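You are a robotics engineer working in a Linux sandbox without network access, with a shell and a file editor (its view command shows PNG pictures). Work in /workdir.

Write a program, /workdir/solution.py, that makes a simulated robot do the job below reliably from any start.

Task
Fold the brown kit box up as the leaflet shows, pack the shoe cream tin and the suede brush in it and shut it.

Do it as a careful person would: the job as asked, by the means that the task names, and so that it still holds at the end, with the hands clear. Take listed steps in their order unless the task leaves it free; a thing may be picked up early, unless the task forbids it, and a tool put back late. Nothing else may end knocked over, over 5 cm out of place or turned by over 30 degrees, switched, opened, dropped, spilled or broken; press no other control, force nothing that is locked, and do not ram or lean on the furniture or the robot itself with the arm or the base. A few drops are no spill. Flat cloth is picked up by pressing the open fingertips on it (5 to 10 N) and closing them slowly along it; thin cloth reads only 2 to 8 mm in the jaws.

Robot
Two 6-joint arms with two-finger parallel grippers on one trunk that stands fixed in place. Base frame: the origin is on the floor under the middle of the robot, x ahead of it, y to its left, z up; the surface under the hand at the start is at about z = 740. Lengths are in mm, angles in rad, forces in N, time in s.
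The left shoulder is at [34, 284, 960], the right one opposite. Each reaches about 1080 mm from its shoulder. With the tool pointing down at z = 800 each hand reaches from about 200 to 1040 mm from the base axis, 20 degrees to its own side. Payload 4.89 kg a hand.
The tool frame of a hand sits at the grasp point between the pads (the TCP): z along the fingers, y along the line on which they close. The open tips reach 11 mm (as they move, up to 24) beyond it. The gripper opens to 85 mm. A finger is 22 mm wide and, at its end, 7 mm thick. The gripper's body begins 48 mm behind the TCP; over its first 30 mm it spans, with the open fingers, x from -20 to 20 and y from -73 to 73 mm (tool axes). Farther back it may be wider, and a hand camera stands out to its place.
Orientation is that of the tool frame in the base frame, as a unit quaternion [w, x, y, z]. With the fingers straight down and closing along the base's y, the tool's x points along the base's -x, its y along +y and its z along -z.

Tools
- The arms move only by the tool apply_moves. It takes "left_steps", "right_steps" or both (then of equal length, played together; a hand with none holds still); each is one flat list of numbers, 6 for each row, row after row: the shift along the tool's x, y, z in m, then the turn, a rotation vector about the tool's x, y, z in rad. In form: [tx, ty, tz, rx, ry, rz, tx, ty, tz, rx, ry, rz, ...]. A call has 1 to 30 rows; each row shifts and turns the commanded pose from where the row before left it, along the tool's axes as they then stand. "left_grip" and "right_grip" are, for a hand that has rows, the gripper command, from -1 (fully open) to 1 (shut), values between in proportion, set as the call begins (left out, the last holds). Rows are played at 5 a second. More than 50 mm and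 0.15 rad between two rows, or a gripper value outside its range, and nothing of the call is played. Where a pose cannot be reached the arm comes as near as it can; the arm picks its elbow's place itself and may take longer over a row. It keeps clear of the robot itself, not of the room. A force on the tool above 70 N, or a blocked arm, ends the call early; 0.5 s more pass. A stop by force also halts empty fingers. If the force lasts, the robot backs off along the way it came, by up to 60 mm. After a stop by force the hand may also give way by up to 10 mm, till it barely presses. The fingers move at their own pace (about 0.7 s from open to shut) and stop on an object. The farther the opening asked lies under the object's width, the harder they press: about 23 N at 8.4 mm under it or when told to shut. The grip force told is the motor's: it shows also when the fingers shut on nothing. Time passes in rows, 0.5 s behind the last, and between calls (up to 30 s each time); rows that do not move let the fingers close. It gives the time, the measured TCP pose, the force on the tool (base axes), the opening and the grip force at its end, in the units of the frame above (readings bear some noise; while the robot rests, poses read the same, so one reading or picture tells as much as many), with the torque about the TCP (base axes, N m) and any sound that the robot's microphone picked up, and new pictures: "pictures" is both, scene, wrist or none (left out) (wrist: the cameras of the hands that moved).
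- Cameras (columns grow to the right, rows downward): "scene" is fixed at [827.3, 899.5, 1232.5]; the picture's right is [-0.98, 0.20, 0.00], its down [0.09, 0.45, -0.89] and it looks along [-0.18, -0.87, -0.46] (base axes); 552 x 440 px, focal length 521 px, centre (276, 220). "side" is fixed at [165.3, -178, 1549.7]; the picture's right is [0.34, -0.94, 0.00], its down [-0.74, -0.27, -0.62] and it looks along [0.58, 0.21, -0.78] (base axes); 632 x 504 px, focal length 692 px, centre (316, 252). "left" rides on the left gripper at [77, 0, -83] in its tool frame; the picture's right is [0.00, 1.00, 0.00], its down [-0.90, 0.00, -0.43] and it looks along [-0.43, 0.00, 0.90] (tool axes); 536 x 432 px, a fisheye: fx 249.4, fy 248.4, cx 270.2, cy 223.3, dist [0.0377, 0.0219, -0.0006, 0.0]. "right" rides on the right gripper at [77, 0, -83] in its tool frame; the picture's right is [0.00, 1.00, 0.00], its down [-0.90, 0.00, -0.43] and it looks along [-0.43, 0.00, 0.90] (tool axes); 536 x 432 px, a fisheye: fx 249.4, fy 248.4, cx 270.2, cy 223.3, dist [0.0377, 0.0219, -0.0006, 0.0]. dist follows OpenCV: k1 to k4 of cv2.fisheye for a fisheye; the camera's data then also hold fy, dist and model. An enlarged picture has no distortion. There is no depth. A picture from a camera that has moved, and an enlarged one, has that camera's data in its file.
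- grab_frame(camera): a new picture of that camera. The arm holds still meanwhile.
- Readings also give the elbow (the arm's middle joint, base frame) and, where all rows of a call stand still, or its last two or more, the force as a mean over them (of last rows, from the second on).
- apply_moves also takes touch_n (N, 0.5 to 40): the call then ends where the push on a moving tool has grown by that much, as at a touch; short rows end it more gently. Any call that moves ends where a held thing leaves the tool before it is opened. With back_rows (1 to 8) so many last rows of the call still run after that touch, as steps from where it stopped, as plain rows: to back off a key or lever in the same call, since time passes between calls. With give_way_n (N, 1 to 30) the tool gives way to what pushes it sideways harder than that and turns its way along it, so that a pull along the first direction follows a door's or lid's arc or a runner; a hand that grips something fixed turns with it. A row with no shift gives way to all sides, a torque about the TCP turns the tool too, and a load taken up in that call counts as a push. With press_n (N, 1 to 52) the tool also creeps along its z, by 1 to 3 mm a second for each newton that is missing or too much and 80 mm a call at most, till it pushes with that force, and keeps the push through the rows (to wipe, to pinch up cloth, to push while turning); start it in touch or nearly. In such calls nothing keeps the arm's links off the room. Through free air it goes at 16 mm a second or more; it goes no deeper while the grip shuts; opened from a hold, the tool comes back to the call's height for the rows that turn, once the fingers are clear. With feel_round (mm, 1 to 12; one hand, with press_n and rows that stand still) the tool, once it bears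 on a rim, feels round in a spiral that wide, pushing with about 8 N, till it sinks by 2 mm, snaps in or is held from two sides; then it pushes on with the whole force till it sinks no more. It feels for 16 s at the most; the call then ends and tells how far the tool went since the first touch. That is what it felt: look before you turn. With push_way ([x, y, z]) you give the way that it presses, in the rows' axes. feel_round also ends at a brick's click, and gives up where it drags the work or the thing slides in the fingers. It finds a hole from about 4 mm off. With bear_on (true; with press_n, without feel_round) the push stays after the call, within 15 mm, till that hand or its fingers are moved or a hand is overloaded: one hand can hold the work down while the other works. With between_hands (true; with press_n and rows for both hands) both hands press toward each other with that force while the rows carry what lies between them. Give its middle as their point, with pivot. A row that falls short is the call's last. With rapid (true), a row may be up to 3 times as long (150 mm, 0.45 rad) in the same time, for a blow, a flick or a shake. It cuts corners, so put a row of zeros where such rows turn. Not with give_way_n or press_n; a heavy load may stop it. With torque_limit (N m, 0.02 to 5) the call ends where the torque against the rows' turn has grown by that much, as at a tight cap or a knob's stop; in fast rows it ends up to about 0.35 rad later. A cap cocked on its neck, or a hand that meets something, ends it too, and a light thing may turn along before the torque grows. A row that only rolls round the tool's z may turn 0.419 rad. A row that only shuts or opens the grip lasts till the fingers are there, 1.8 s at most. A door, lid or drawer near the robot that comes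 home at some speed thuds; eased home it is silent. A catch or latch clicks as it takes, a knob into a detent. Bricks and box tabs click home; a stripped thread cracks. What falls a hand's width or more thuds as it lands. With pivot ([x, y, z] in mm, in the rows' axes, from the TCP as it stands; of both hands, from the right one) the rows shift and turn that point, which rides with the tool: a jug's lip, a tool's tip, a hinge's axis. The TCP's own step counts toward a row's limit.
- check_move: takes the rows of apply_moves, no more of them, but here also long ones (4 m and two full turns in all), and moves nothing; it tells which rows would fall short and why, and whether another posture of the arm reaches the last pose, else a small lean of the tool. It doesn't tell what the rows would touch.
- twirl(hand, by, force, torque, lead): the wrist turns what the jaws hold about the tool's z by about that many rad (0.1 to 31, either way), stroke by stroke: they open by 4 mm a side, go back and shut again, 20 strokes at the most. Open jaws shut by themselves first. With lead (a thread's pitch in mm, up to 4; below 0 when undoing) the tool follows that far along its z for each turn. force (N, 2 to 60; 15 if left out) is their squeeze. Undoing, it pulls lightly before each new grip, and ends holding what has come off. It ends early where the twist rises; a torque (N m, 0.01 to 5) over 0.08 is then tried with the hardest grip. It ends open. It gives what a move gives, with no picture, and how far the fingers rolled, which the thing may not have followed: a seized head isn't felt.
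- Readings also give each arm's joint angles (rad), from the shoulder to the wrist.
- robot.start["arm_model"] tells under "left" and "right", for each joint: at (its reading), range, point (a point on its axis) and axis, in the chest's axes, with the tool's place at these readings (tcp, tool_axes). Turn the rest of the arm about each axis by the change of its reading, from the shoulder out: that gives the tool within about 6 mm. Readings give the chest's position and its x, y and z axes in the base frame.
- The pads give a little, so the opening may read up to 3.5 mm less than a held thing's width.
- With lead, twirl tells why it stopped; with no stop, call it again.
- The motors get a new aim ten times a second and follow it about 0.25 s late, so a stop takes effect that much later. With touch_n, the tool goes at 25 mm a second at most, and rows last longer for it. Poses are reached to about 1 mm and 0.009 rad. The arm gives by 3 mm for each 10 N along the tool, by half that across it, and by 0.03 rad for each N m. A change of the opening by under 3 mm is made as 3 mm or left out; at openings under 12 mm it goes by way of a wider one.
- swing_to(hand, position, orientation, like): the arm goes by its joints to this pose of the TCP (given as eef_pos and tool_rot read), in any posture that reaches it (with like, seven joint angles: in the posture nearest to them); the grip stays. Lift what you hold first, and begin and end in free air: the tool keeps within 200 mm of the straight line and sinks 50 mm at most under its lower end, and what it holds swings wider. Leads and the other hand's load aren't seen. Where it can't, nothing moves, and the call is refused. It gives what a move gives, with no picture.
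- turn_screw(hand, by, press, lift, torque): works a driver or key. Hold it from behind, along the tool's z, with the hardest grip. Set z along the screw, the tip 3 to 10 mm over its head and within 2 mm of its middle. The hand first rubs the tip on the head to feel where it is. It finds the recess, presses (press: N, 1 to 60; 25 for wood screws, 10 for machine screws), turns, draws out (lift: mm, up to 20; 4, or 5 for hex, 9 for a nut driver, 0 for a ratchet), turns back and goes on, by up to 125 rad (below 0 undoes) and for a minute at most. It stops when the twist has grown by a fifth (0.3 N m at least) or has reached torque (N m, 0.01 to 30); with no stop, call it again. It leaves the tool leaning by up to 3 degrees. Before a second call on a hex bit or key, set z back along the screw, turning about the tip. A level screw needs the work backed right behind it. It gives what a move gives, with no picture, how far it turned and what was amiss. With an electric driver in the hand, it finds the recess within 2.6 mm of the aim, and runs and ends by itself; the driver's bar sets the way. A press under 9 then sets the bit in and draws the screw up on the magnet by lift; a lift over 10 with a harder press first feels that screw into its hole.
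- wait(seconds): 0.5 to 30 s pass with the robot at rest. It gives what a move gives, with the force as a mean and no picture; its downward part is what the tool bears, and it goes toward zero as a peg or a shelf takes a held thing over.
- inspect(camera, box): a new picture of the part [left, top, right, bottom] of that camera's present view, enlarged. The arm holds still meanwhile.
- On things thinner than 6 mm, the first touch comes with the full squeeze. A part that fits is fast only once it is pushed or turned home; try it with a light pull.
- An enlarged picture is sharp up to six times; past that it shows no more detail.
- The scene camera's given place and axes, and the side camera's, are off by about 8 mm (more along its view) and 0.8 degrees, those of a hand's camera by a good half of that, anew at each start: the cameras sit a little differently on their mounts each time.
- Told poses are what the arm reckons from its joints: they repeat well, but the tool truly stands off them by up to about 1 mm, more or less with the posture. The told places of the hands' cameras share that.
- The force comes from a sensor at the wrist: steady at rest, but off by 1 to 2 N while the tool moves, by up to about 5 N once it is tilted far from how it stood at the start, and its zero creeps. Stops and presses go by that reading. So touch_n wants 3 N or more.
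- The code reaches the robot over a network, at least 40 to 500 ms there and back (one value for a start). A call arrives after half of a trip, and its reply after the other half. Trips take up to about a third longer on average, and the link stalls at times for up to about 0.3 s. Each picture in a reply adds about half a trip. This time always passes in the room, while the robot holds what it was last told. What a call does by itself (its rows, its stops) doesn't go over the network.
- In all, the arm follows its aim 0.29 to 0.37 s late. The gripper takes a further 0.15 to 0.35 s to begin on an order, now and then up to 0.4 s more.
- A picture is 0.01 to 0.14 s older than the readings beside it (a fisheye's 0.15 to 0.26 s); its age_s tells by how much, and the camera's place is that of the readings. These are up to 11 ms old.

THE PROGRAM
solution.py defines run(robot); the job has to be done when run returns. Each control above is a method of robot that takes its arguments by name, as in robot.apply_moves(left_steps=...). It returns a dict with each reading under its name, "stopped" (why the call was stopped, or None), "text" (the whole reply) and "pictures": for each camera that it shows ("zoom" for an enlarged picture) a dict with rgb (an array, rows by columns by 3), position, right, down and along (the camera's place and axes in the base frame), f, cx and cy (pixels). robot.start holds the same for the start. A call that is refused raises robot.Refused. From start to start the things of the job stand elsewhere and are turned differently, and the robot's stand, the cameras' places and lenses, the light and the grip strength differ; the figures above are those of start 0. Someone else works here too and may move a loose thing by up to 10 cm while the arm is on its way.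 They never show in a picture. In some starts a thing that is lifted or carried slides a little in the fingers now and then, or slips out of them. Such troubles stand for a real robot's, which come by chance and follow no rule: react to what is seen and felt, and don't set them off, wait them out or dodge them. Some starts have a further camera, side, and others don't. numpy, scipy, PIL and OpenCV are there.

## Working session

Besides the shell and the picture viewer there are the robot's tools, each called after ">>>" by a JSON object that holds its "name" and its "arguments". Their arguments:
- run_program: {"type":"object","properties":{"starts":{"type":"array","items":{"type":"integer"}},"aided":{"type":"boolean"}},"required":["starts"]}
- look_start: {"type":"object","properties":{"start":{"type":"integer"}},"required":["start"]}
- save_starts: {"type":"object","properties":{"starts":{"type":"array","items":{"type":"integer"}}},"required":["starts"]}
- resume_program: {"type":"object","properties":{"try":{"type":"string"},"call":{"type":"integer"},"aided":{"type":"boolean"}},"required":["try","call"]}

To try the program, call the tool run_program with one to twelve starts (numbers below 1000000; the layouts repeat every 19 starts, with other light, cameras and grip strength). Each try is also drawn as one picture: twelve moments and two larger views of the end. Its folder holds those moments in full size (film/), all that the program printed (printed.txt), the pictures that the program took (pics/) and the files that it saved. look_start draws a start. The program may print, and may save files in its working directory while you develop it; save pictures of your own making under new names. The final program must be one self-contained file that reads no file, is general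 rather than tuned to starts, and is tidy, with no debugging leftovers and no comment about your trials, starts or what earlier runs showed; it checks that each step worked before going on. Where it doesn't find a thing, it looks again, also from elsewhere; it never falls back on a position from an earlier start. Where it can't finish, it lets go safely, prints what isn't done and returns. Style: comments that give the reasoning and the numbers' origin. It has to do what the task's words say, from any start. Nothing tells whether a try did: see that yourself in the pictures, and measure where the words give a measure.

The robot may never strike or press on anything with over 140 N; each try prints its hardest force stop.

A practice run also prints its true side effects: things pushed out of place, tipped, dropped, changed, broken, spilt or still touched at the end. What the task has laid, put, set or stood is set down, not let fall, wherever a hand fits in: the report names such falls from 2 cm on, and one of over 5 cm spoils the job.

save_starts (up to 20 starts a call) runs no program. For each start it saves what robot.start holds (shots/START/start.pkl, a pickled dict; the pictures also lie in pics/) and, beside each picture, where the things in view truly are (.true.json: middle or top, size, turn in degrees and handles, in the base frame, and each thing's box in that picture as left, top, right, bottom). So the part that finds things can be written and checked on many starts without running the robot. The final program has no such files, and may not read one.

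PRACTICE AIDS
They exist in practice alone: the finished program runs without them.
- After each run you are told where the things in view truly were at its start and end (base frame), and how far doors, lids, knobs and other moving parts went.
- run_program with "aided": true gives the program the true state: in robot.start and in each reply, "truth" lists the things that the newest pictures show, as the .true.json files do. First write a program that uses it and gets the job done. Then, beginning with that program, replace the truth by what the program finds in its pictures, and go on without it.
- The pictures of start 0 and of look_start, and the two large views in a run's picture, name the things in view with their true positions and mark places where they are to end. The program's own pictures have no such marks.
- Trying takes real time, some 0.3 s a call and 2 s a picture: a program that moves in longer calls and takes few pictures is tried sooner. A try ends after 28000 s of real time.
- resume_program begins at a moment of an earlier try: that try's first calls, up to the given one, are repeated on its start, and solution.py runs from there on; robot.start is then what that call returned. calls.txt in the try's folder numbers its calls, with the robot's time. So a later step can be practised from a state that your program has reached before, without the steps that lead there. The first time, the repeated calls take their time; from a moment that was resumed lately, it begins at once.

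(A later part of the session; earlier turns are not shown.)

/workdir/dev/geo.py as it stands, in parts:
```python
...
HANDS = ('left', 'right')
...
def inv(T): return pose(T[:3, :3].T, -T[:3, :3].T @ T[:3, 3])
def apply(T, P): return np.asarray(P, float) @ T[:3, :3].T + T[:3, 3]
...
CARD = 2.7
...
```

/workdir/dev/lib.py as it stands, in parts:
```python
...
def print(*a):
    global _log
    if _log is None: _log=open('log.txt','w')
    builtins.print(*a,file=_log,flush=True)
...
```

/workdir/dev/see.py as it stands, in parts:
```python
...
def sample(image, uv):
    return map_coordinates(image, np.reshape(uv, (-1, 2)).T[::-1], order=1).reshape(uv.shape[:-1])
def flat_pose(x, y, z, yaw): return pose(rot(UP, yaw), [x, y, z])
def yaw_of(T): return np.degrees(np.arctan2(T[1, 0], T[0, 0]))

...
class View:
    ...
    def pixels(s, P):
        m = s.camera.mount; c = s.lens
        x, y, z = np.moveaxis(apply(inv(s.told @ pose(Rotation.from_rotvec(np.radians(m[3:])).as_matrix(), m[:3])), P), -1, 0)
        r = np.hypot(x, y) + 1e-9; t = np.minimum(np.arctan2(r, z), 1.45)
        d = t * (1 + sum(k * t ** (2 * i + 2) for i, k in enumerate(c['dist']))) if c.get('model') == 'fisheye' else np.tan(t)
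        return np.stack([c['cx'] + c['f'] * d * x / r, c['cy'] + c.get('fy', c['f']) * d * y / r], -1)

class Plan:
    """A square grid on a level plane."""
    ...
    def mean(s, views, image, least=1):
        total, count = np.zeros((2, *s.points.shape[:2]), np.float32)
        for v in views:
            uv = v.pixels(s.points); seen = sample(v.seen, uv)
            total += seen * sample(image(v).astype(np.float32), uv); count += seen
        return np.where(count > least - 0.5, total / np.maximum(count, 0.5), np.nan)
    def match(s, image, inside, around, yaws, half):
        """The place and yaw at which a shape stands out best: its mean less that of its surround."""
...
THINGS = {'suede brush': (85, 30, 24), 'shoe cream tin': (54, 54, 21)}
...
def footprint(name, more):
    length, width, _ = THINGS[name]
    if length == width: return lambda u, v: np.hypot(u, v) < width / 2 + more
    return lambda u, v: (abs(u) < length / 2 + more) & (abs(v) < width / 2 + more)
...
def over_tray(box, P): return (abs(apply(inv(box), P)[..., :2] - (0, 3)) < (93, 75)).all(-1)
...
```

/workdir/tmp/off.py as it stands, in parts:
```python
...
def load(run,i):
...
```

```bash
cd /workdir; sed -n 270,546p dev/job.py
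```

```text
            yield workers(origin), s.holders([(origin - out * back)[:2]], cloud)
    def crease(s, name):
        (w, Q), (h, H) = s.plan(s.crease_ways(name), name); parent, _, out, _ = PANELS[name]; L, top, *_ = CREASES[name.split()[-1]]; rho = L - 13
        (s.hold_lid if parent == 'lid' else s.hold)(h, H, 35, w, Q(L + 8, 55)); s.unsure = name,
        if s.angles.get(name, 0) < 6: z = s.pry(w, Q, out, L, [(14, (2, 10, 18, 25, 30), 2)])
        else: z = 0.5; s.go(w, Q(L + 8, z), mm=15)
        s.go(w, [Q(L + 6, z + .3), Q(L - 3, z + .3)] + [Q(L * cs(a) - e, L * sn(a) - d) for a, e, d in ((20, 4, 8), (30, 4, 9), (40, 3, 12))], mm=4)
        s.go(w, [Q(L * cs(55), L * sn(55) - 15), Q(L * cs(70), rho - 6)] + [Q(*swung(rho, a)) for a in np.linspace(90, top, 7)], mm=6, rest=2)
        end = shifted(Q(*swung(rho, top)), UP * z); s.go(w, shifted(Q(*swung(rho, top)), UP * np.clip((end - s.here(w))[2, 3], -4, 0) * (parent == 'lid')), rest=3)
        s.go(w, [Q(*swung(rho, a)) for a in np.linspace(top, 60, 6)] + [Q(L * cs(55) + 4, z) for z in (swung(rho, 60)[1], 70)], mm=14)
        s.angles[name] = rest = 0.6 * (top - 14); s.leave(name, *(['back wall'] if parent == 'lid' else []))
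        return s.angles[name] > rest - 13
    def leave(s, *names):
        s.rise(120); s.look(*names); s.unsure = ()

    def ear_ways(s, name):
        _, (x, y), _, _ = PANELS[name]; sx, sy = np.sign([x, y]); cloud = s.cloud({name: 90})
        def workers():
            for h, cam in itertools.product(HANDS, (X, -X)):
                def Q(a, z=10, R=upright(cam, sx * X, 10)):
                    n = np.array([sx * cs(a), sy * sn(a), 0])
                    return finger(R, np.array([sx * (98 + z * sn(10) - 38 * sn(a)), sy * (78.2 + 38 * cs(a)), z]) + n * (CARD / 2 + abs(n) @ [11, 5.7, 0]))
                def N(x, z, R=upright(cam)): return finger(R, (sx * x, sy * 50, z))
                yield 0, h, [Q(a) for a in (-32, 0, 90, 160)] + [N(130, 35)], 0, None, (h, Q, N)
        for point in ((-sx * 30, -sy * 20), (-sx * 55, -sy * 45), (sx * 20, -sy * 55)): yield workers(), s.holders([point], cloud)
    def ear(s, name):
        (w, Q, N), (h, H) = s.plan(s.ear_ways(name), name)
        s.hold(h, H, 35, w, Q(-32, 75)); s.unsure = name, PANELS[name][0]; s.go(w, Q(-32, 7))
        def path(angles): return [Q(a, np.interp(a, (0, 95, 120, 160), (7, 22, 22, 14))) for a in angles]
        s.go(w, path(np.linspace(-10, 160, 14)), mm=14, rest=3)
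        s.go(w, path(np.linspace(160, 65, 6)) + [Q(65, 75)], mm=20)
        if 'back' in name:
            s.go(w, [N(130, 75), N(130, 35)]); s.go(w, N(106.5, 35), mm=6, rest=3); s.go(w, N(125, 35))
        s.angles[name] = 89; s.leave(name, PANELS[name][0])
        return s.angles[name] > 70

    def pinches(s, sx, ys, cloud):
        for h, y, cam, lean in itertools.product(HANDS, ys, (Y, -Y), (0, 14, 26)):
            R = rot(Y, -1.5 * sx) @ upright(cam, Y * np.sign(y), lean)
            H = finger(R, (sx * 96.5, y - np.sign(y) * lean * 0.3, 4), (lowest(R)[0] if lean else 0, 0, 24))
            yield lean * 0.2, h, [H], 45, cloud, (h, H)
    def front_ways(s):
        cloud = s.cloud(without=('base', 'left side', 'right side', 'left back ear', 'right back ear'))
        def workers(sx):
            for h, cam, turn in itertools.product(HANDS, (90, -90), (90, -90)):
                def Q(r, z, x=sx * 16, w=0, R=upright(heading(cam))): return finger(R, (x, -81.7 - r, z), (11 * np.sign(R[1, 0]), 0, tip_length(w)))
                def K(y, z, w=50, f=1, cam=cam, turn=turn):
                    inner = np.sign(upright(heading(cam + turn))[1, 1]); x = inner * upright(heading(cam))[0, 1] * 25 - sx * 10
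                    return finger(upright(heading(cam + turn * f)), (x, y, z), (0, inner * w / 2, tip_length(w)))
                yield 0, h, [Q(113, 0), Q(-45, 55, -sx * 10, 50), K(-43, 55, f=0.5), K(-40, 55), K(-50, 17)], 50, None, (h, Q, K, sx)
        for sx in (-1, 1): yield workers(sx), s.pinches(sx, (30,), cloud)
    def front(s):
        (w, Q, K, sx), (h, H) = s.plan(s.front_ways(), 'front wall'); L = 105.8
        s.approach({h: shifted(H, UP * 70), w: Q(L + 8, 55)}, {h: 45, w: 0})
        s.go(h, H); s.grip(h, 0); s.bear(h, 35); s.angles['left side' if sx < 0 else 'right side'] = 91; s.look(holding=True)
        s.unsure = 'front wall', 'wall top', 'inner wall', 'left side', 'right side'
        s.pry(w, Q, -Y, L, ((12, (2, 10, 16, 21), 3), (9, (2, 10, 20, 30, 40, 50, 55), 3)))
        def P(r, z, opening=0): return Q(r, z, -sx * 10, opening)
        s.go(w, P(L + 8, 22))
        s.go(w, [P(L * cs(a) + CARD / 2, L * sn(a) - 10) for a in (25, 40, 55, 70)] + [P(15, 75)], mm=10)
        for a in range(0, 91, 15): s.go(w, P(CARD / 2 * cs(a) - 22 * sn(a), 53 + 22 * cs(a) + CARD / 2 * sn(a) - a / 60), mm=4, rest=2)
        s.go(w, P(-45, 53.7), mm=8); s.go(w, P(-45, 53.7, 50), rest=3, opening=50)
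        s.go(w, [K(-48 + 8 * f, 53.7, f=f) for f in np.linspace(0, 1, 7)])
        def reach(opening, y, z):
            for _ in range(3):
                if not s.go(w, K(y, z, opening), mm=5, rest=3, opening=opening): break
        for station in ((50, -40, 42), (44, -41, 36), (38, -46, 28), (31, -53, 20)): reach(*station)
        middle = -70
        for _ in range(4):
            reach(28, middle + 14, 10); z = 10
            for y in middle - np.arange(8.4, 22, 2.5):
                s.go(w, K(y, z, 0), mm=3, rest=4, opening=0); z += np.clip(s.force(w)[2] / 4, -1, 2)
                if s.width(w) < 12: break
            if s.width(w) < 12: break
            middle = s.here(w)[1, 3] + (28 - s.width(w)) / 2
        y = s.here(w)[1, 3]
        s.go(w, K(y + 12, 14, 24), rest=3, opening=24); s.go(w, K(y + 12, 70, 24), mm=20)
        s.heard = ''; s.go(w, K(y + 2, 64, 0), rest=4, opening=0); s.settle(w)
        for z in (54, 49, 44, 41, 38):
            s.go(w, K(y + 2, z, 0), mm=3, rest=2)
            if s.force(w)[2] > 22: break
        s.go(w, K(y + 2, 75, 0), mm=10)
        s.aim[h] = s.at(h); s.move(h, shifted(s.aim[h], UP * 3), rest=3, opening=30)
        s.angles.update(dict.fromkeys(TRAY, 90)); s.leave('front wall')
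        if 'click' in s.heard and s.angles['front wall'] > 80: s.angles.update(dict.fromkeys(TRAY, 90)); s.locked = TRAY
        return bool(s.locked)

    def outlook(s, box, steps):
        """The least room that the planner finds for these steps, were the box to lie there."""
        kept = s.box, s.angles, s.root; s.box, s.angles = box, dict(s.angles); least = 99
        for step in steps:
            least = min(least, s.best(step.ways())[0]); s.angles.update(step.result)
            if least < -20: break
        s.box, s.angles, s.root = kept
        return least
    def places(s, work, pressed, middle, reach):
        """Places for the box, the most promising first."""
        card = np.concatenate(rims(np.eye(4), s.angles), 1)[0, ::2]; card = card[card[:, 2] < 25]; steps = np.arange(-240, 241, 20.)
        shifts = np.array([(x, y, 0) for x in steps for y in steps]); found = []
        def clear(P): return np.minimum(s.off_leaflet(P), s.off_things(P)).min(-1)
        now = clear(apply(s.box, card))
        for turn in range(-120, 121, 10):
            def at(P, f=1): return apply(s.box @ pose(rot(UP, turn * f)), np.reshape(P, (-1, 3))) + f * shifts[:, None]
            far = np.max([np.linalg.norm((at(middle) - ARM[h].shoulder)[:, 0, :2], axis=1) for h in HANDS], 0)
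            room = np.min([clear(at(work)) - 25, s.on_table(at(pressed)).min(1) - 10, reach - far, clear(at(card)) - 5, np.full(len(shifts), 30)], 0)
            free = np.min([clear(at(card, f)) - min(now - 1, 10) for f in np.linspace(0, 1, 5 + abs(turn) // 12)[1:]], 0) > 0
            score = room - 0.04 * np.linalg.norm(shifts, axis=1) - 0.15 * abs(turn) + 0.02 * (reach - far)
            found += [(score[i], shifted(s.box @ pose(rot(UP, turn)), shifts[i])) for i in np.argsort(-score) if free[i] and room[i] > -10][:2]
        return [T for _, T in sorted(found, key=lambda f: -f[0])]
    def make_room(s, steps, zone):
        def rate(box): return min(s.outlook(box, steps), s.on_table(apply(box, zone[1])).min())
        now = rate(s.box); best = (now + 4, None)
        if now > 10: return
        for box in s.places(*zone)[:25]:
            room = min(rate(box), s.best(s.carry_ways(box))[0])
            if room > best[0]: best = room, box
            if room > 11: break
        s.note('room', now, best[0])
        if best[1] is not None: s.carry(best[1])
    def rocked(s, part=1): return panel_frames({'back wall': s.angles.get('back wall', 0) * part}, s.root)['base']
    def carry_ways(s, box):
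        def options(side, sx):
            cloud = s.cloud(without=[n for n in PANELS if side in n and 'lid' not in n or n == 'base'])
            for cost, h, (H,), w, *_ in s.pinches(sx, (20, -20), None):
                yield cost, h, [s.rocked() @ H, inv(s.box) @ box @ H], w, [cloud, None], (h, shifted(H, UP * 12))
        yield [o for side, sx in SIDES.items() if s.angles.get(side + ' side', 0) > 60 for o in options(side, sx)],
    def carry(s, box):
        h, H = s.plan(s.carry_ways(box), 'wall'); s.approach({h: s.rocked() @ shifted(H, UP * 60)}, {h: 45})
        s.go(h, s.rocked() @ H); s.grip(h, 0); start = s.box; turn = yaw_of(inv(start) @ box)
        s.move(h, [shifted(start @ pose(rot(UP, turn * f)), f * (box - start)[:3, 3]) @ s.rocked(1 - f) @ H for f in np.linspace(0, 1, 9)], mm=15, rest=2)
        s.grip(h, 30); s.box = box; s.move(h, shifted(s.aim[h], UP * 150), rest=2); s.look()
    def set_down(s):
        if s.root == 'lid': s.carry(s.box)
        return s.root == 'base'

    def rock_ways(s):
        clouds = [s.cloud({'back wall': a}, root='lid') for a in (0, 45, 70, 88)]
        def workers():
            for h, cam in itertools.product(HANDS, (Y, -Y)):
                def Q(a, press, R=upright(cam)):
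                    L = 164.75 - press; return finger(R, (0, 81.7 - L * cs(a) + 20 * sn(a), CARD / 2 + L * sn(a) + 20 * cs(a)), (11 * np.sign(R[1, 0]), 0, 24))
                yield 0, h, [Q(a, -8) for a in (0, 45, 70, 88)], 0, clouds, (h, Q)
        yield workers(), s.holders([(0, 120)], clouds)
    def rock_up(s):
        (w, Q), (h, H) = s.plan(s.rock_ways(), 'back wall')
        s.hold(h, H, 30, w, shifted(Q(0, -10), UP * 45)); s.unsure = 'back wall',; s.go(w, Q(0, -10)); s.go(w, Q(0, 3), mm=4, rest=2)
        for a0, a1 in ((0, 30), (30, 50), (50, 70), (70, 88)): s.go(w, [Q(a, 3) for a in np.linspace(a0, a1, 5)[1:]], mm=15, rest=2)
        s.go(w, [Q(a, 3) for a in np.linspace(88, 42, 8)], mm=15, rest=2); s.go(w, [Q(42, -10), Q(42, -60)], mm=8)
        s.angles['back wall'] = 30; s.leave('back wall')
        return s.angles['back wall'] > 15

    def in_tray(s, P): return over_tray(s.box, P).all()
    def pack_ways(s, name):
        if name not in s.things: yield from s.carry_ways(s.box); return
        length, width, _ = THINGS[name]; T = inv(s.box) @ s.things[name]; cloud = s.cloud(without=('base',), root='base'); round_ = length == width
        others = [apply(inv(s.box), P[:3, 3])[0] for n, P in s.things.items() if n != name and s.in_tray(P[:3, 3])]
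        x = -38 * np.sign(others[0]) if others else 45
        def options():
            for h, turn, yaw in itertools.product(HANDS, range(0, 360, 30 if round_ else 180), (90, 270, 0, 180)[:4 if round_ else 2]):
                grasp = pose(upright(heading(turn)), UP * (tip_length(width) + 4)); put = flat_pose(x, 0, CARD, yaw - turn) @ grasp
                jaws = apply(s.box @ T @ grasp, [(a, b * (width / 2 + 18), 0) for a in (-11, 11) for b in (-1, 1)])
                if s.in_tray(jaws) or not s.in_tray(s.things[name][:3, 3]):
                    yield 0, h, [T @ grasp, shifted(T @ grasp, UP * 70), put], width + 22, cloud, (h, grasp, put)
        s.wanted = name
        try: yield options(),
        finally: s.wanted = None
    def pack(s, name):
        if name not in s.things: s.spot(name)
        if s.in_tray(body(name, s.things[name], -6)) and s.best(s.pack_ways(name))[0] < 0: return True
        h, grasp, put = s.plan(s.pack_ways(name), name); width = THINGS[name][1]; before = s.things[name]
        s.travel({h: shifted(before @ grasp, UP * 90)}, {h: 85}); s.spot(name, [s.grab(h)])
        D = inv(before) @ s.things[name]; turn = (yaw_of(D) + 90) % 180 - 90 if THINGS[name][0] > width else 0
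        if np.linalg.norm(D[:2, 3]) > 10 or abs(turn) > 12: raise Failed(f'the {name} has been moved')
        G = before @ flat_pose(*D[:2, 3], 0, turn) @ grasp
        s.move(h, shifted(G, UP * 35), rest=2, opening=width + 22)
        s.lost[name] = s.things.pop(name)[:3, 3]
        if s.move(h, G, mm=5, touch_n=6) and (s.at(h) - G)[2, 3] > 6: raise Failed(f'a finger came down on the {name}')
        s.grip(h, 0); s.load[h] = name
        try:
            s.move(h, shifted(G, UP * 70), mm=20); s.approach({h: shifted(put, UP * 70)}, {}); s.lay(h, s.box @ put, grasp)
        except Failed:
            if s.load[h]: s.travel({h: shifted(G, UP * 70)}); s.lay(h, G, grasp)
            raise
        s.look()
        for n in THINGS:
            for views in (s.views[:2], [s.views[HANDS.index(h)]]):
                score, T = find_in_tray(views, n, s.box, {k: T for k, T in s.things.items() if k != n}); s.note('tray ' + n, score, (inv(s.things[n]) @ T)[:2, 3], yaw_of(inv(s.things[n]) @ T))
        return True
    def lay(s, h, goal, grasp):
        name = s.load[h]; s.move(h, shifted(goal, UP * 25), mm=20, rest=2); s.settle(h)
        if not s.move(h, shifted(goal, -UP * 8), mm=3, touch_n=4): raise Failed(f'the {name} met no ground')
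        s.load[h] = None; s.things[name] = goal @ inv(grasp)
        s.grip(h, THINGS[name][1] + 16); s.move(h, shifted(goal, UP * 150), rest=2)
    def spot(s, name, views=()):
        centre = s.things[name][:3, 3] if name in s.things else s.lost.get(name, s.box[:3, 3])
        if views and s.find(name, views, centre, 170): return
        for half in (170, 500):
            if s.find(name, s.tour(centre, (-50, 50)), centre, half): return
        raise Failed(f'the {name} is not to be seen')

    def lid_way(s):
        wall, lid = s.angles.get('back wall', 30), s.angles.get('lid', 0)
        return [(wall - 8, lid, 134)] + [(a, lid, 134) for a in np.linspace(wall, 90, 7)] + [(90, a, np.interp(a, (10, 35, 60), (134, 120, 55))) for a in np.linspace(min(lid, 55), 60, 10)]
    def shut_ways(s):
        def workers():
            for h, cam, lean in itertools.product(HANDS, range(0, 360, 30), (0, 12)):
                def Q(wall, lid, reach, R=upright(heading(cam), Y, lean)):
                    F = panel_frames({'back wall': wall, 'lid': lid})['lid']
                    p = apply(F, [0, 287, 0]) - UP * 20 if wall + lid < 90 else apply(F, [0, 132.7 + reach, 0])
                    return finger(R, p, (*-np.sign(R[1, :2].round(2)) * (11, 5.7), 24))
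                yield lean * .2 + 4 * abs(cs(cam)), h, [Q(*p) for p in s.lid_way()[::3] + [(90, 77, 55)]], 0, None, (h, Q)
        def holders():
            for h, cam, lean in itertools.product(HANDS, (Y, -Y), (26, 32)):
                def G(y, z, R=upright(cam, -Y, lean)): return finger(R, (0, y, z), (11 * np.sign(R[1, 0]), 0, 24))
                yield lean * .3, h, [G(-75, 57), G(-62, 103), G(-110, 125)], 0, None, (h, G, lean)
        yield workers(), holders()
    def shut(s):
        (w, Q), (h, G, lean) = s.plan(s.shut_ways(), 'lid'); way = [Q(*p) for p in s.lid_way()]
        s.hold(h, G(-75, 53.5 + 8 * np.tan(np.radians(lean))), 25, w, shifted(way[0], Y * 12)); s.unsure = 'back wall', 'lid', 'lid flap'
        s.go(w, way[:11], mm=15, rest=2)
        if s.go(w, way[11:], mm=8, touch_n=15): raise Failed('a wing has caught on a side')
        def C(lid, flap, rho=28): return G(*apply(panel_frames({'back wall': 90, 'lid': lid, 'lid flap': flap})['lid flap'], [0, 285.8 + rho, 0])[1:])
        s.aim[h] = s.at(h); s.go(h, [G(-85, 75), G(-120, 85)], mm=15, rest=2); s.settle(h)
        s.go(h, [G(-125, 120), C(68, 20, 38)]); s.go(w, Q(90, 68, 55), mm=3)
        s.go(h, [C(68, flap, 38 - max(0, flap - 65) / 7) for flap in (40, 60, 75, 90, 100)], mm=5, rest=3)
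        lid, deeper = 68, 0
        while lid < 78:
            if s.force(w)[2] < 11: lid += 2
            elif deeper < 15: deeper += 2.5
            else: raise Failed('the flap does not go in')
            s.together({h: shifted(C(lid, 100 + (lid - 68) / 3, 33 - (lid - 68)), Y * deeper), w: Q(90, lid, 55)})
        s.go(w, Q(90, 81, 55), mm=2); s.go(h, [G(-85, 72), G(-150, 110)], mm=15)
        for lid in (84, 87, 90):
            s.go(w, Q(90, lid, 55), mm=2, rest=3)
            if s.force(w)[2] > 9: break
        s.go(w, shifted(Q(90, 75, 55), Y * 10), mm=5); s.go(w, Q(90, 0, 90)); s.angles.update({'back wall': 90, 'lid': 90, 'lid flap': 88}); s.leave('lid', 'back wall')
        return s.angles['back wall'] + s.angles['lid'] > 170

    def next_side(s):
        flat = [n for n in ('left side', 'right side') if s.angles.get(n, 0) < 65]
        return max(flat or ['right side'], key=lambda n: min(s.best(s.crease_ways(n))[0], 10))
    def steps(s):
        def step(label, act, ways, name, result): return Step(label, lambda: act(name), lambda: ways(name), result)
        side = Step('side up', lambda: s.crease(s.next_side()), lambda: s.crease_ways(s.next_side()), {'left side': 80, 'right side': 80})
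        tray = [side, *(step(n + ' in', s.ear, s.ear_ways, n, {n: 90}) for n in EARS), Step('front wall rolled over', s.front, s.front_ways, {})]
        lid = [Step('back wall up', s.rock_up, s.rock_ways, {'back wall': 30}), *(step(n + ' in', s.crease, s.crease_ways, n, {n: 87}) for n in LID_FLAPS),
               Step('tray set down', s.set_down, lambda: s.carry_ways(s.box), {}),
               *(step(n + ' packed', s.pack, s.pack_ways, n, {}) for n in THINGS), Step('lid shut', s.shut, s.shut_ways, {})]
        yield Step('things found', s.survey, None, {}), None, False
        yield side, None, False
        for steps, zone in ((tray, TRAY_ZONE), (lid, LID_ZONE)):
            for i, one in enumerate(steps): yield one, (steps[i:], zone), i == 0
    def let_go(s):
        for h in HANDS:
            s.aim[h] = s.at(h)
            if s.width(h) > s.opening[h] + 1.5: s.grip(h, min(85, s.width(h) + 20))
        s.rise(max(1, *(s.table + 170 - s.at(h)[2, 3] for h in HANDS)))
    def attempt(s, step, ahead, first):
        for again in range(5):
            try:
                if again and s.box is not None:
                    s.let_go(); s.look(*s.unsure)
                if ahead and (first or again): s.make_room(*ahead)
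                if step.act(): return True
                s.say(f'{step.label}: not yet')
            except (Failed, s.robot.Refused) as why: s.say(f'{step.label}: {why}')
        return False
    def say(s, text): print(text)

Step = namedtuple('Step', 'label act ways result')
TRAY_ZONE = [(x, y, 0) for x in (-1, 1) for x, y in ((x * 167, 0), (x * 140, 110), (x * 140, -110))] + [(0, -205, 0)], [(-96, 30, 0), (96, 30, 0), (-50, -80, 0), (50, -80, 0)], (0, 0, 0), 860
LID_ZONE = [(-154, 215, 0), (154, 215, 0), (0, 348, 0), (0, -105, 0)], [(x, y, 0) for x in (-50, 50) for y in (-80, 82, 215)], (0, 215, 0), 935
EARS = [n for n in PANELS if n.endswith('ear')]
TRAY = [n for n in PANELS if 'lid' not in n and n not in ('base', 'back wall')]
LID_FLAPS = ('right lid wing', 'left lid wing', 'lid flap')
CREASES = {'side': (51.2, 150, 148, (0, 35, -35)), 'wing': (43, 166, 112, (0, 30)), 'flap': (43.2, 125, 96, (0, 35, -35))}
def swung(rho, a): return rho * cs(a) + CARD / 2 * sn(a), CARD / 2 + rho * sn(a) - CARD / 2 * cs(a)
```

```bash
cd /workdir; cat dev/dbg.py; cat dev/sum.sh; cat tmp/off.py; cat solution.py; ls runs | tail -20
```

```text
import sys,pickle,time,inspect,builtins,traceback,os
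from job import *
SHORT={'left side':'LS','right side':'RS','left front ear':'LFE','right front ear':'RFE','left back ear':'LBE','right back ear':'RBE','front wall':'FW','wall top':'WT','inner wall':'IW','back wall':'BW','lid':'LID','lid flap':'FLAP','left lid wing':'LW','right lid wing':'RW'}
def fmt(v): return '('+','.join(f'{x:.1f}' for x in v)+')'
_log=open('log.txt','w')
def log(*a): builtins.print(*a,file=_log,flush=True)
class Dbg:
    n=0; truth=None; shown=None; label=''; looks=0
    def call(s,name,**k):
        s.n+=1; r=super().call(name,**k)
        if r.get('truth'): s.truth={**(s.truth or {}),**{t['name']:t for t in r['truth']}}; s.fresh={t['name'] for t in r['truth']}
        ex=[l for l in r['text'].split('\n') if not l.startswith(('left_','right_','chest','time_s','stopped in','stops so far')) and 'joints allow' not in l]
        if name=='apply_moves' and (r['stopped'] or ex): log(f'  ![{s.n}]',(r['stopped'] or '')[:100],' | '.join(ex)[:110])
        return r
    def tangles(s): return {n[14:]:t['now'] for n,t in (s.truth or {}).items() if 'now' in t and n in s.fresh}
    def terr(s):
        if not s.truth or s.box is None: return ''
        A={**s.angles,**s.tangles()}; F=panel_frames(A,s.root); P=[];Q=[]
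        for n,(par,h,o,_) in PANELS.items():
            if n in('left side','right side','front wall','back wall','lid','lid flap') and 'brown kit box '+n in s.fresh: P.append(apply(F[n],[*h,1.35])[:2]); Q.append(s.truth['brown kit box '+n]['pivot'][:2])
        if len(P)<2: return ''
        P=np.array(P,float); Q=np.array(Q,float); p=P-P.mean(0); q=Q-Q.mean(0)
        R=rot(UP,np.degrees(np.arctan2((p[:,0]*q[:,1]-p[:,1]*q[:,0]).sum(),(p*q).sum())))
        D=inv(s.box)@pose(R,[*(Q.mean(0)-R[:2,:2]@P.mean(0)),740]); return 'd'+fmt([*D[:2,3],yaw_of(D)])
    def changes(s):
        A=s.tangles(); s.shown=s.shown or {}; out=[f'{SHORT[n]}={a:.0f}' for n,a in sorted(A.items()) if abs(a-s.shown.get(n,0))>1.5]
        s.shown.update({n:a for n,a in A.items() if abs(a-s.shown.get(n,0))>1.5}); return ' '.join(out)
    def move(s,h,path,*a,**k):
        try: return super().move(h,path,*a,**k)
        finally:
            f=[x for x in inspect.stack(0)[1:5] if x.function not in('go','grip')][0]
            if s.box is not None and f.function!='follow': log(f' [{s.n}] {f.function}:{f.lineno}',h[0].upper()+fmt(apply(s.here(h),[0,0,24])),'F'+fmt(s.force(h)),f'w{s.width(h):.0f}' if s.width(h)>1 else '',s.changes(),s.terr())
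    def together(s,goals):
        super().together(goals); log(f' [{s.n}] both',*[h[0].upper()+fmt(apply(s.here(h),[0,0,24]))+' F'+fmt(s.force(h)) for h in goals],s.changes(),s.terr())
    def plan(s,ways,what):
        m,p=s.best(ways); log(f' plan {what} {m:.0f}',[(x[0][0],round(np.degrees(np.arccos(min(1,-x[1][2,2])))) if isinstance(x[1],np.ndarray) else '') for x in ([] if p is None else [p] if isinstance(p[0],str) else p)])
        if m<0: raise Failed('no room for the hands at the '+what)
        return p
    def note(s,what,*a): log(' ',what,*[np.round(x[:4] if np.ndim(x) else x,2) for x in a]) if what!='look' or a[0]<.8 else None
    def look(s,*names,**k):
        before=(s.box,dict(s.angles),s.root); super().look(*names,**k); A=s.tangles(); D=inv(before[0])@s.box
        log(f' [{s.n}] LOOK',s.root[0],fmt([*D[:2,3],yaw_of(D)]),s.terr(),' '.join(f'{SHORT[n]}={a:.0f}/{A.get(n,-99):.0f}' for n,a in s.angles.items() if n in names or abs(a-A.get(n,a))>6))
    def say(s,text):
        log(' RETRY',text); s.retries=getattr(s,'retries',0)+1
        if s.retries>s.most: raise SystemError('too many retries')
    def state(s): return {**{k:v for k,v in s.__dict__.items() if k not in('robot','last','views','truth','n','retries','shown')},'t':s.last['time_s']}
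def drive(robot,cls=Folder,resume=None,until=None,most=4):
    Dbg.most=most
    s=type('J',(Dbg,cls),{})(robot); s.fresh=set(); states={}; first=0
    if resume is None and robot.start['time_s']>5:
        import glob
        c=[(sum(np.linalg.norm(st['aim'][h][:3,3]-s.at(h)[:3,3]) for h in HANDS)+abs(st.get('t',0)-robot.start['time_s'])*('t' in st),f.split('/')[-2],i) for f in sorted(glob.glob('/workdir/runs/04[0-9]*/states.pkl')+glob.glob('/workdir/runs/0[5-9]*/states.pkl')+glob.glob('/workdir/runs/[1-9]*/states.pkl')) for i,st in pickle.load(open(f,'rb')).items()]
        log('resume',min(c)); resume=min(c)[1:]
    if resume: first=resume[1]; s.__dict__.update(pickle.load(open(f'/workdir/runs/{resume[0]}/states.pkl','rb'))[first]); s.aim={h:s.at(h) for h in HANDS}
    if first>7: s.locked=TRAY; s.angles.update(dict.fromkeys(TRAY,90))
    for i,job in enumerate(s.steps()):
        label=job[0].label
        if i<first: continue
        states[i]=pickle.loads(pickle.dumps(s.state())); pickle.dump(states,open('states.pkl','wb'))
        if until is not None and i>(until(first) if callable(until) else until): break
        log(f'== {i} {label} @{s.n} t={s.last["time_s"]:.0f} cpu={time.process_time():.0f}')
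        try: ok=s.attempt(*job)
        except Failed as e: ok=False; log('FAILED',e)
        except Exception: ok=False; log(traceback.format_exc())
        if not ok: log('NOT OK',label); builtins.print('not ok',i,label); break
        if i==0: log('  table',round(s.table,1),s.terr(),np.round(s.edges).tolist(),list(s.things))
    log('END',s.n,f't={s.last["time_s"]:.0f}',' '.join(f'{SHORT[n]}={a:.0f}' for n,a in sorted(s.tangles().items())))
#!/bin/bash
# sum.sh RUN : one line per notable event
for d in /workdir/runs/$1_start*; do echo "## $(basename $d)"; grep -h "RETRY\|  room\|END\|NOT OK\|Error\|limit\|blocked" $d/log.txt | cut -c1-130; done
import sys,pickle; sys.path.insert(0,'/workdir/dev')
from job import *
def load(run,i):
    st=pickle.load(open(f'/workdir/runs/{run}/states.pkl','rb'))[i]
    s=Folder.__new__(Folder); s.__dict__.update(st); s.last={}
    def put(h,T):
        x,y,z,w=Rotation.from_matrix(T[:3,:3]).as_quat(); s.last[h+'_tool_rot']=[w,x,y,z]; s.last[h+'_eef_pos']=T[:3,3].copy(); s.last[h+'_gripper_width']=s.opening[h]; s.aim[h]=T
    for h in HANDS: put(h,s.aim[h])
    def follow(h,path,opening):
        print('follow',h,len(path),[(T[:3,3].round().astype(int).tolist(),round(ARM[h].solve(T)[5]),round(ARM[h].solve(T)[6])) for T in path[::max(1,len(path)//7)]+path[-1:]]); put(h,path[-1]); s.path=path
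    s.follow=follow; s.put=put
    return s
import sys; sys.path.insert(0,'/workdir/dev')
from dbg import *
def run(robot): drive(robot,most=2)
042_start9
043_start9
044_start11
045_start11
046_start11
047_start11
048_start11
049_start11
050_start0
050_start1
050_start10
050_start12
050_start13
050_start14
050_start15
050_start16
050_start17
050_start18
050_start3
050_start4
```

```bash
cd /workdir; awk '/== 9 /,0' runs/050_start10/log.txt | cut -c1-150 | head -60
```

```text
== 9 right lid wing in @215 t=589 cpu=52
 plan right lid wing 22 [('l', ''), ('r', 27)]
  look 0.15 [0.55 1.05 0.   0.47]
 [220] LOOK l (0.1,0.0,0.5) d(0.2,-0.9,-0.0) 
 [221] hold:237 R(-12.9,222.1,9.5) F(0.7,0.6,0.5)   d(0.1,-0.9,-0.1)
 [222] bear:235 R(-13.8,220.9,6.0) F(3.3,5.3,30.9)   d(0.1,-0.9,-0.1)
 [223] pry:245 L(154.0,209.8,9.0) F(-0.0,-0.7,0.1)   d(0.1,-1.1,-0.1)
  ![224] stopped in row 7 (left hand): the force on the tool changed by as much as was asked; the commanded p 
 [224] pry:246 L(153.6,210.2,0.2) F(0.7,0.3,1.2)   d(0.1,-1.1,-0.1)
 [225] pry:249 L(147.3,209.7,0.1) F(-0.0,0.5,0.8)   d(0.1,-1.1,-0.1)
 [226] pry:253 L(146.2,209.7,0.2) F(4.2,0.2,-0.3)   d(0.1,-1.1,-0.1)
 [227] pry:253 L(146.0,209.9,1.0) F(13.0,-0.3,-0.5)   d(0.1,-1.1,-0.1)
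 [228] pry:255 L(138.7,209.7,23.8) F(12.7,-0.4,1.9)  RW=33 d(-0.2,-1.1,-0.1)
 [229] pry:256 L(151.3,208.9,9.0) F(0.4,0.2,-0.3)  RW=11 d(-0.2,-1.1,-0.1)
 [230] crease:276 L(136.8,209.1,20.2) F(10.2,-0.2,1.3)  RW=40 d(-0.2,-1.1,-0.1)
 [231] crease:277 L(74.8,209.0,14.2) F(0.2,-0.5,4.1)  RW=157 d(-0.2,-1.1,-0.1)
 [232] crease:278 L(74.3,209.3,9.7) F(-0.7,0.2,3.3)  RW=166 d(-0.2,-1.1,-0.1)
 [233] crease:279 L(132.0,208.9,72.3) F(-0.4,0.8,-0.1)  RW=92 d(-0.2,-1.1,-0.1)
  look 0.37 [0.67 0.39 0.   0.19]
 [237] LOOK l (0.4,0.1,-0.2) d(-0.6,-1.2,0.0) BW=31/32 RW=91/92
== 10 left lid wing in @237 t=646 cpu=56
 plan left lid wing 22 [('l', ''), ('r', 27)]
  look 0.16 [0.53 0.85 0.   0.17]
  look 0.74 [0.3  0.46 0.   0.13]
 [243] LOOK l (-1.1,-2.5,-0.3) d(0.5,1.4,0.3) 
 [244] hold:237 R(20.2,220.3,7.0) F(0.5,0.2,-0.3)   d(0.5,1.3,0.3)
 [245] bear:235 R(19.7,219.4,1.6) F(0.6,4.3,29.3)   d(0.5,1.4,0.3)
 [246] pry:245 L(-154.0,210.2,8.6) F(-0.3,0.1,-0.1)   d(0.5,1.4,0.3)
 [247] pry:246 L(-153.9,209.6,-3.1) F(0.4,0.0,0.1)   d(0.5,1.4,0.3)
 [248] pry:249 L(-147.1,209.9,1.9) F(-0.1,0.3,-0.2)   d(0.5,1.4,0.3)
 [249] pry:253 L(-146.5,210.0,2.3) F(-6.3,0.1,0.0)   d(0.5,1.4,0.3)
 [250] pry:253 L(-146.1,209.9,2.4) F(-11.4,0.6,0.8)   d(0.5,1.4,0.3)
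 [251] pry:253 L(-146.2,210.0,2.1) F(-12.8,0.7,0.7)   d(0.5,1.4,0.3)
 [252] pry:255 L(-133.6,209.4,23.6) F(0.6,0.1,0.3)   d(0.5,1.4,0.3)
 [253] pry:256 L(-151.6,209.0,8.5) F(0.4,0.6,0.1)   d(0.5,1.4,0.3)
 [254] crease:276 L(-133.4,209.0,17.1) F(-0.0,0.5,-0.4)   d(0.5,1.4,0.3)
 [255] crease:277 L(-74.6,208.8,11.5) F(0.5,0.1,0.0)   d(0.6,1.2,0.4)
 [256] crease:278 L(-74.7,208.8,11.5) F(0.4,-0.2,-0.2)   d(0.6,1.2,0.4)
 [257] crease:279 L(-131.7,208.8,72.1) F(0.5,0.4,-0.7)   d(0.6,1.2,0.4)
  look 0.48 [0.55 0.45 0.   0.16]
 [261] LOOK l (-0.4,0.2,0.2) d(0.4,-0.5,0.1) BW=31/31 LW=-2/1
 RETRY left lid wing in: not yet
  look 0.31 [0.47 1.02 0.   0.15]
 [265] LOOK l (0.2,-0.1,-0.0) d(0.2,-0.4,0.1) 
 plan left lid wing 20 [('r', ''), ('l', 38)]
  look 0.12 [0.54 0.91 0.   0.36]
 [270] LOOK l (-0.3,1.4,-0.2) d(0.4,-1.7,0.3) 
 [271] hold:237 L(10.4,212.4,11.1) F(-0.2,0.1,0.5)   d(0.4,-1.7,0.3)
 [272] bear:235 L(9.6,212.8,5.6) F(1.9,-0.1,33.5)   d(0.5,-1.5,0.3)
 [273] pry:245 R(-153.7,219.7,7.9) F(0.1,-0.6,0.0)   d(0.5,-1.5,0.3)
 [274] pry:246 R(-153.7,220.7,-4.8) F(0.1,0.2,0.3)   d(0.5,-1.5,0.3)
 [275] pry:249 R(-146.7,220.1,1.1) F(-0.6,-0.1,-0.3)   d(0.5,-1.6,0.3)
 [276] pry:253 R(-146.5,220.6,0.8) F(-4.6,-0.6,0.9)   d(0.5,-1.6,0.3)
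 [277] pry:253 R(-146.5,220.7,0.7) F(-9.3,-1.9,1.1)   d(0.5,-1.5,0.3)
 [278] pry:253 R(-146.4,220.7,0.7) F(-13.9,-2.9,1.5)   d(0.5,-1.5,0.3)
 [279] pry:255 R(-132.4,221.0,22.1) F(-0.7,0.3,-0.7)   d(0.5,-1.6,0.3)
 [280] pry:256 R(-149.1,220.5,7.1) F(0.6,0.2,-0.4)   d(0.5,-1.6,0.3)
 [281] crease:276 R(-132.3,220.4,16.0) F(-0.6,-0.2,-0.3)   d(0.5,-1.6,0.3)
 [282] crease:277 R(-73.7,221.0,10.1) F(-0.4,0.4,-0.4)   d(0.5,-1.6,0.3)
 [283] crease:278 R(-73.7,221.0,10.1) F(-0.6,0.4,-0.1)   d(0.5,-1.6,0.3)
```

```bash
cd /workdir; ls runs/050_start0/pics | tail -32 | tr '\n' ' '; grep -n "== 1[345]\|LOOK\|tray" runs/050_start0/log.txt | tail -22 | cut -c1-120; cat runs/050_start0/pics/$(ls runs/050_start0/pics | grep 'left.json' | tail -1); ls tmp
```

```text
379_left.json 379_left.png 380_right.json 380_right.png 381_scene.json 381_scene.png 383_right.json 383_right.png 389_left.json 389_left.png 390_right.json 390_right.png 391_scene.json 391_scene.png 396_left.json 396_left.png 397_right.json 397_right.png 398_scene.json 398_scene.png 401_left.json 401_left.png 402_right.json 402_right.png 403_scene.json 403_scene.png 426_left.json 426_left.png 427_right.json 427_right.png 428_scene.json 428_scene.png 219: [301] LOOK l (-0.2,-0.1,-0.0) d(-0.5,1.1,-0.2) 
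236: [319] LOOK l (-0.7,0.4,-0.1) d(-0.0,-1.0,-0.0) BW=29/30 FLAP=76/68
237:== 12 tray set down @319 t=828 cpu=137
240: [323] LOOK l (0.3,0.3,0.3) d(-0.4,-1.2,-0.4) FLAP=76/68
247: [331] LOOK b (0.7,-0.7,0.6) d(-0.2,0.5,-0.3) FLAP=75/68
248:== 13 suede brush packed @331 t=851 cpu=139
254: [341] LOOK b (0.9,-1.0,0.0) d(-1.0,1.6,-0.4) FLAP=75/68
261: [348] LOOK b (-0.2,0.3,-0.1) d(-0.8,1.2,-0.3) FLAP=75/68
262:  tray suede brush 0.6 [ 2.33 -0.16] 179.43
263:  tray suede brush 0.6 [ 2.33 -0.16] 179.43
264:  tray shoe cream tin 0.15 [190.94  98.67] 0.0
265:  tray shoe cream tin 0.14 [105.44 137.67] 0.0
266:== 14 shoe cream tin packed @348 t=883 cpu=148
272: [358] LOOK b (-0.7,-0.0,-0.1) d(-0.1,1.3,-0.2) FLAP=75/68
279: [365] LOOK b (0.4,0.1,0.1) d(-0.5,1.1,-0.3) FLAP=75/68
280:  tray suede brush 0.55 [ 0.78 -0.7 ] 179.43
281:  tray suede brush 0.55 [ 0.78 -0.7 ] 179.43
282:  tray shoe cream tin 0.24 [ 5.38 -5.5 ] -140.39
283:  tray shoe cream tin 0.24 [ 5.38 -5.5 ] -140.39
284:== 15 lid shut @365 t=923 cpu=157
288: [370] LOOK b (-0.0,0.3,0.0) d(-0.5,0.8,-0.3) FLAP=75/68
309: [394] LOOK b (0.5,-0.4,-0.2) d(-0.5,0.4,-0.1) BW=88/87 LID=90/91
{"position": [702.4, 148.3, 1109.6], "right": [0.9862, -0.1657, -0.0003], "down": [-0.1499, -0.8926, 0.4253], "along": [-0.0707, -0.4194, -0.905], "f": 249.4, "cx": 270.2, "cy": 223.3, "fy": 248.4, "dist": [0.0377, 0.0219, -0.0006, 0.0], "model": "fisheye", "age_s": 0.2}a.png
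b.png
fake.py
lays.pkl
lays.py
m.png
o1.txt
o2.txt
off.py
old
pl_00.png
pl_01.png
pl_02.png
pl_03.png
pl_04.png
pl_05.png
pl_06.png
pl_07.png
pl_08.png
pl_09.png
pl_10.png
pl_11.png
pl_12.png
pl_13.png
pl_14.png
pl_15.png
pl_16.png
pl_17.png
pl_18.png
place.py
r003.png
r007.png
scenes0.png
scenes1.png
top.py
v2.py
v5.py
```

```bash
cd /workdir/tmp; cat > tray.py <<'E'
from off import *
import json,glob,re
from PIL import Image
def views(run,step,s):
    log=open(f'/workdir/runs/{run}/log.txt').read(); n=int(re.search(rf'== {step} .* @(\d+)',log).group(1))
    out=[]
    for cam in HANDS:
        c=[(abs(int(f.split('/')[-1][:3])-n),f) for f in glob.glob(f'/workdir/runs/{run}/pics/*_{cam}.json')]
        out.append((cam,c))
    return log,n,out
def load_view(s,cam,f):
    p=json.load(open(f)); p['rgb']=np.array(Image.open(f[:-4]+'png').convert('RGB')); return View(s.cameras[cam],p)
if __name__=='__main__':
    tiles=[]
    for k in (0,1,3,4,12,13,14,15,16,17):
        run=f'050_start{k}'
        for step in (14,15):
            s=load(run,step); V=[]
            for cam in HANDS:
                fs=glob.glob(f'/workdir/runs/{run}/pics/*_{cam}.json'); T=s.aim[cam]; p=apply(T,[77,0,-83])
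                f=min(fs,key=lambda f:np.linalg.norm(np.array(json.load(open(f))['position'])-p)+1e-3*int(f.split('/')[-1][:3])); V.append(load_view(s,cam,f))
            plan=Plan(s.box[:3,3],s.box[2,3]+CARD+20,130,1.5)
            for v in V:
                uv=v.pixels(plan.points); im=np.dstack([sample(v.lens['rgb'][...,c].astype(np.float32),uv) for c in range(3)]); tiles.append(im.astype(np.uint8))
    rows=[np.hstack(tiles[i:i+8]) for i in range(0,len(tiles),8)]; Image.fromarray(np.vstack(rows)).save('m.png')
E
python3 tray.py
```

```text
(no output)
```

View /workdir/tmp/m.png

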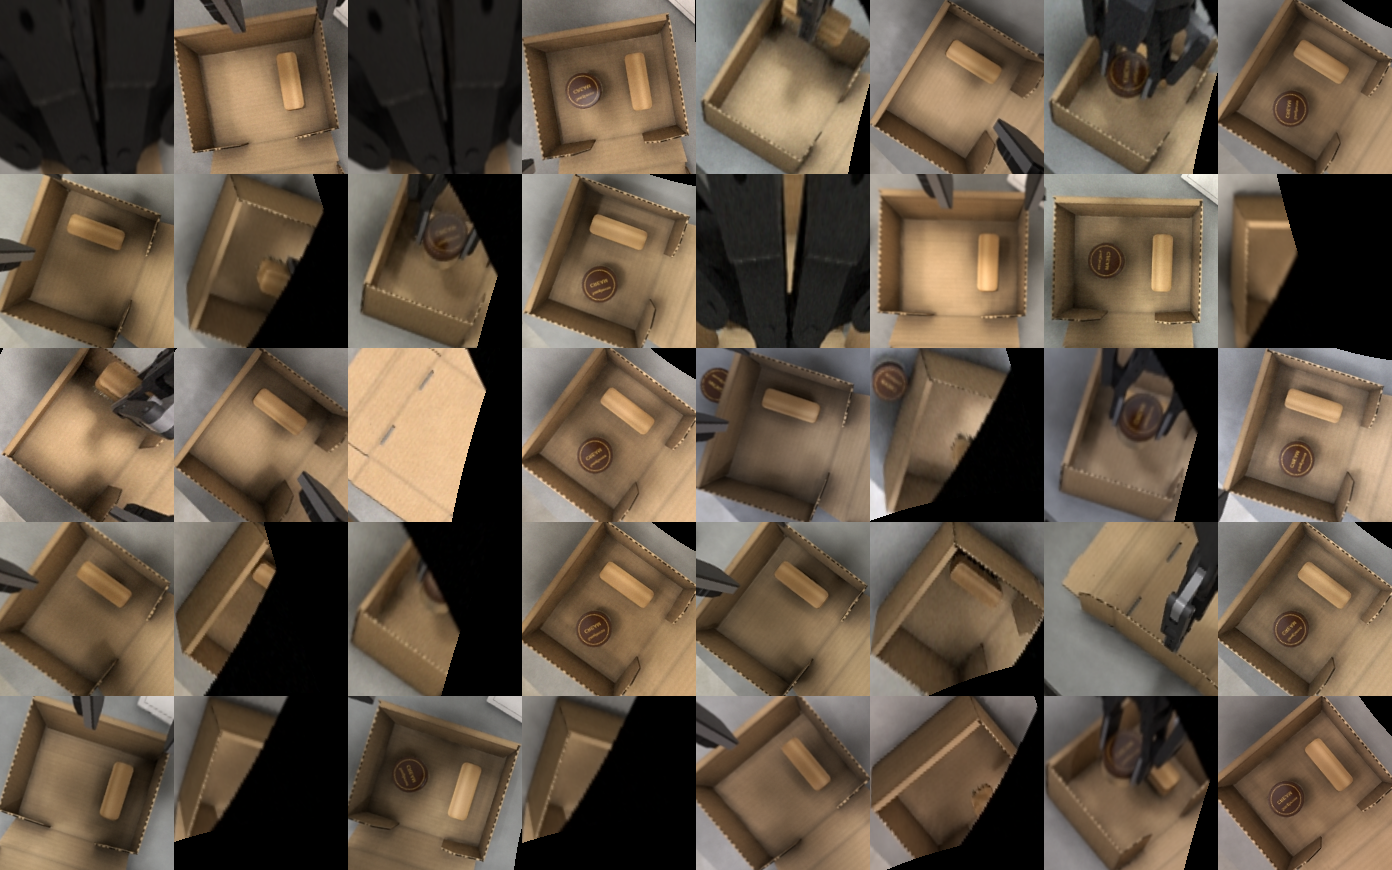

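```bash
cd /workdir/tmp; cat > tray2.py <<'E'
from tray import *
import see
def find(views,name,box,others,f):
    length, width, height = THINGS[name]; plan = Plan(box[:3, 3], box[2, 3] + CARD + height - 1, 130, 1.5)
    image = plan.mean(views, f)
    image[~over_tray(box, plan.points)] = np.nan
    for other, T in others.items(): image[footprint(other, 6)(*apply(inv(T), plan.points).T[:2]).T] = np.nan
    score, T = plan.match(image, footprint(name, -2), footprint(name, 8), range(0, 180, 4) if length != width else [0], 64)
    return score, flat_pose(*T[:2, 3], box[2, 3] + CARD, yaw_of(T))
def rgb(v): return cv2.GaussianBlur(v.lens['rgb'].astype(np.float32),(0,0),.7)+5
F={'bright':lambda v:-np.log(v.bright+5),'g':lambda v:-np.log(rgb(v)[...,1]),'hue':lambda v:np.log(rgb(v)[...,0]*rgb(v)[...,2]/rgb(v)[...,1]**2),'both':lambda v:np.log(rgb(v)[...,0]*rgb(v)[...,2]/rgb(v)[...,1]**2)*2-np.log(rgb(v)[...,1])}
for k in (0,1,3,4,12,13,14,15,16,17):
    run=f'050_start{k}'; line=f'{k:2d}'
    for step in (14,15):
        s=load(run,step); h=min(HANDS,key=lambda h:np.linalg.norm(apply(inv(s.box),s.aim[h][:3,3])-[0,0,180]))
        fs=glob.glob(f'/workdir/runs/{run}/pics/*_{h}.json'); p=apply(s.aim[h],[77,0,-83])
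        f=min(fs,key=lambda f:np.linalg.norm(np.array(json.load(open(f))['position'])-p)); v=load_view(s,h,f)
        n='shoe cream tin'
        for name,fn in F.items():
            sc,T=find([v],n,s.box,{k:T for k,T in s.things.items() if k!=n},fn); line+=f' {name} {sc:.2f}'+(f'/{np.linalg.norm((T-s.things[n])[:2,3]):.0f}' if step==15 else '')
        line+=' |'
    print(line)
E
python3 tray2.py
```

```text
 0 bright 0.23 g 0.23 hue 0.02 both 0.21 | bright 0.28/21 g 0.29/21 hue 0.12/5 both 0.32/5 |
 1 bright 0.19 g 0.20 hue 0.02 both 0.20 | bright 0.30/17 g 0.31/15 hue 0.08/8 both 0.42/3 |
 3 bright 0.25 g 0.25 hue 0.03 both 0.23 | bright 0.34/14 g 0.36/14 hue 0.06/7 both 0.41/6 |
 4 bright 0.22 g 0.22 hue 0.02 both 0.21 | bright 0.29/5 g 0.33/5 hue 0.05/6 both 0.43/4 |
12 bright 0.34 g 0.33 hue 0.02 both 0.30 | bright 0.29/14 g 0.32/7 hue 0.06/6 both 0.42/7 |
13 bright 0.24 g 0.23 hue 0.02 both 0.21 | bright 0.33/14 g 0.35/12 hue 0.08/8 both 0.42/4 |
14 bright 0.17 g 0.17 hue 0.03 both 0.15 | bright 0.31/18 g 0.33/17 hue 0.08/7 both 0.42/5 |
15 bright 0.24 g 0.24 hue 0.02 both 0.23 | bright 0.32/16 g 0.34/15 hue 0.08/5 both 0.45/6 |
16 bright 0.19 g 0.19 hue 0.02 both 0.17 | bright 0.26/10 g 0.28/8 hue 0.07/4 both 0.39/4 |
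17 bright 0.16 g 0.16 hue 0.02 both 0.15 | bright 0.29/20 g 0.31/19 hue 0.09/5 both 0.45/5 |
```

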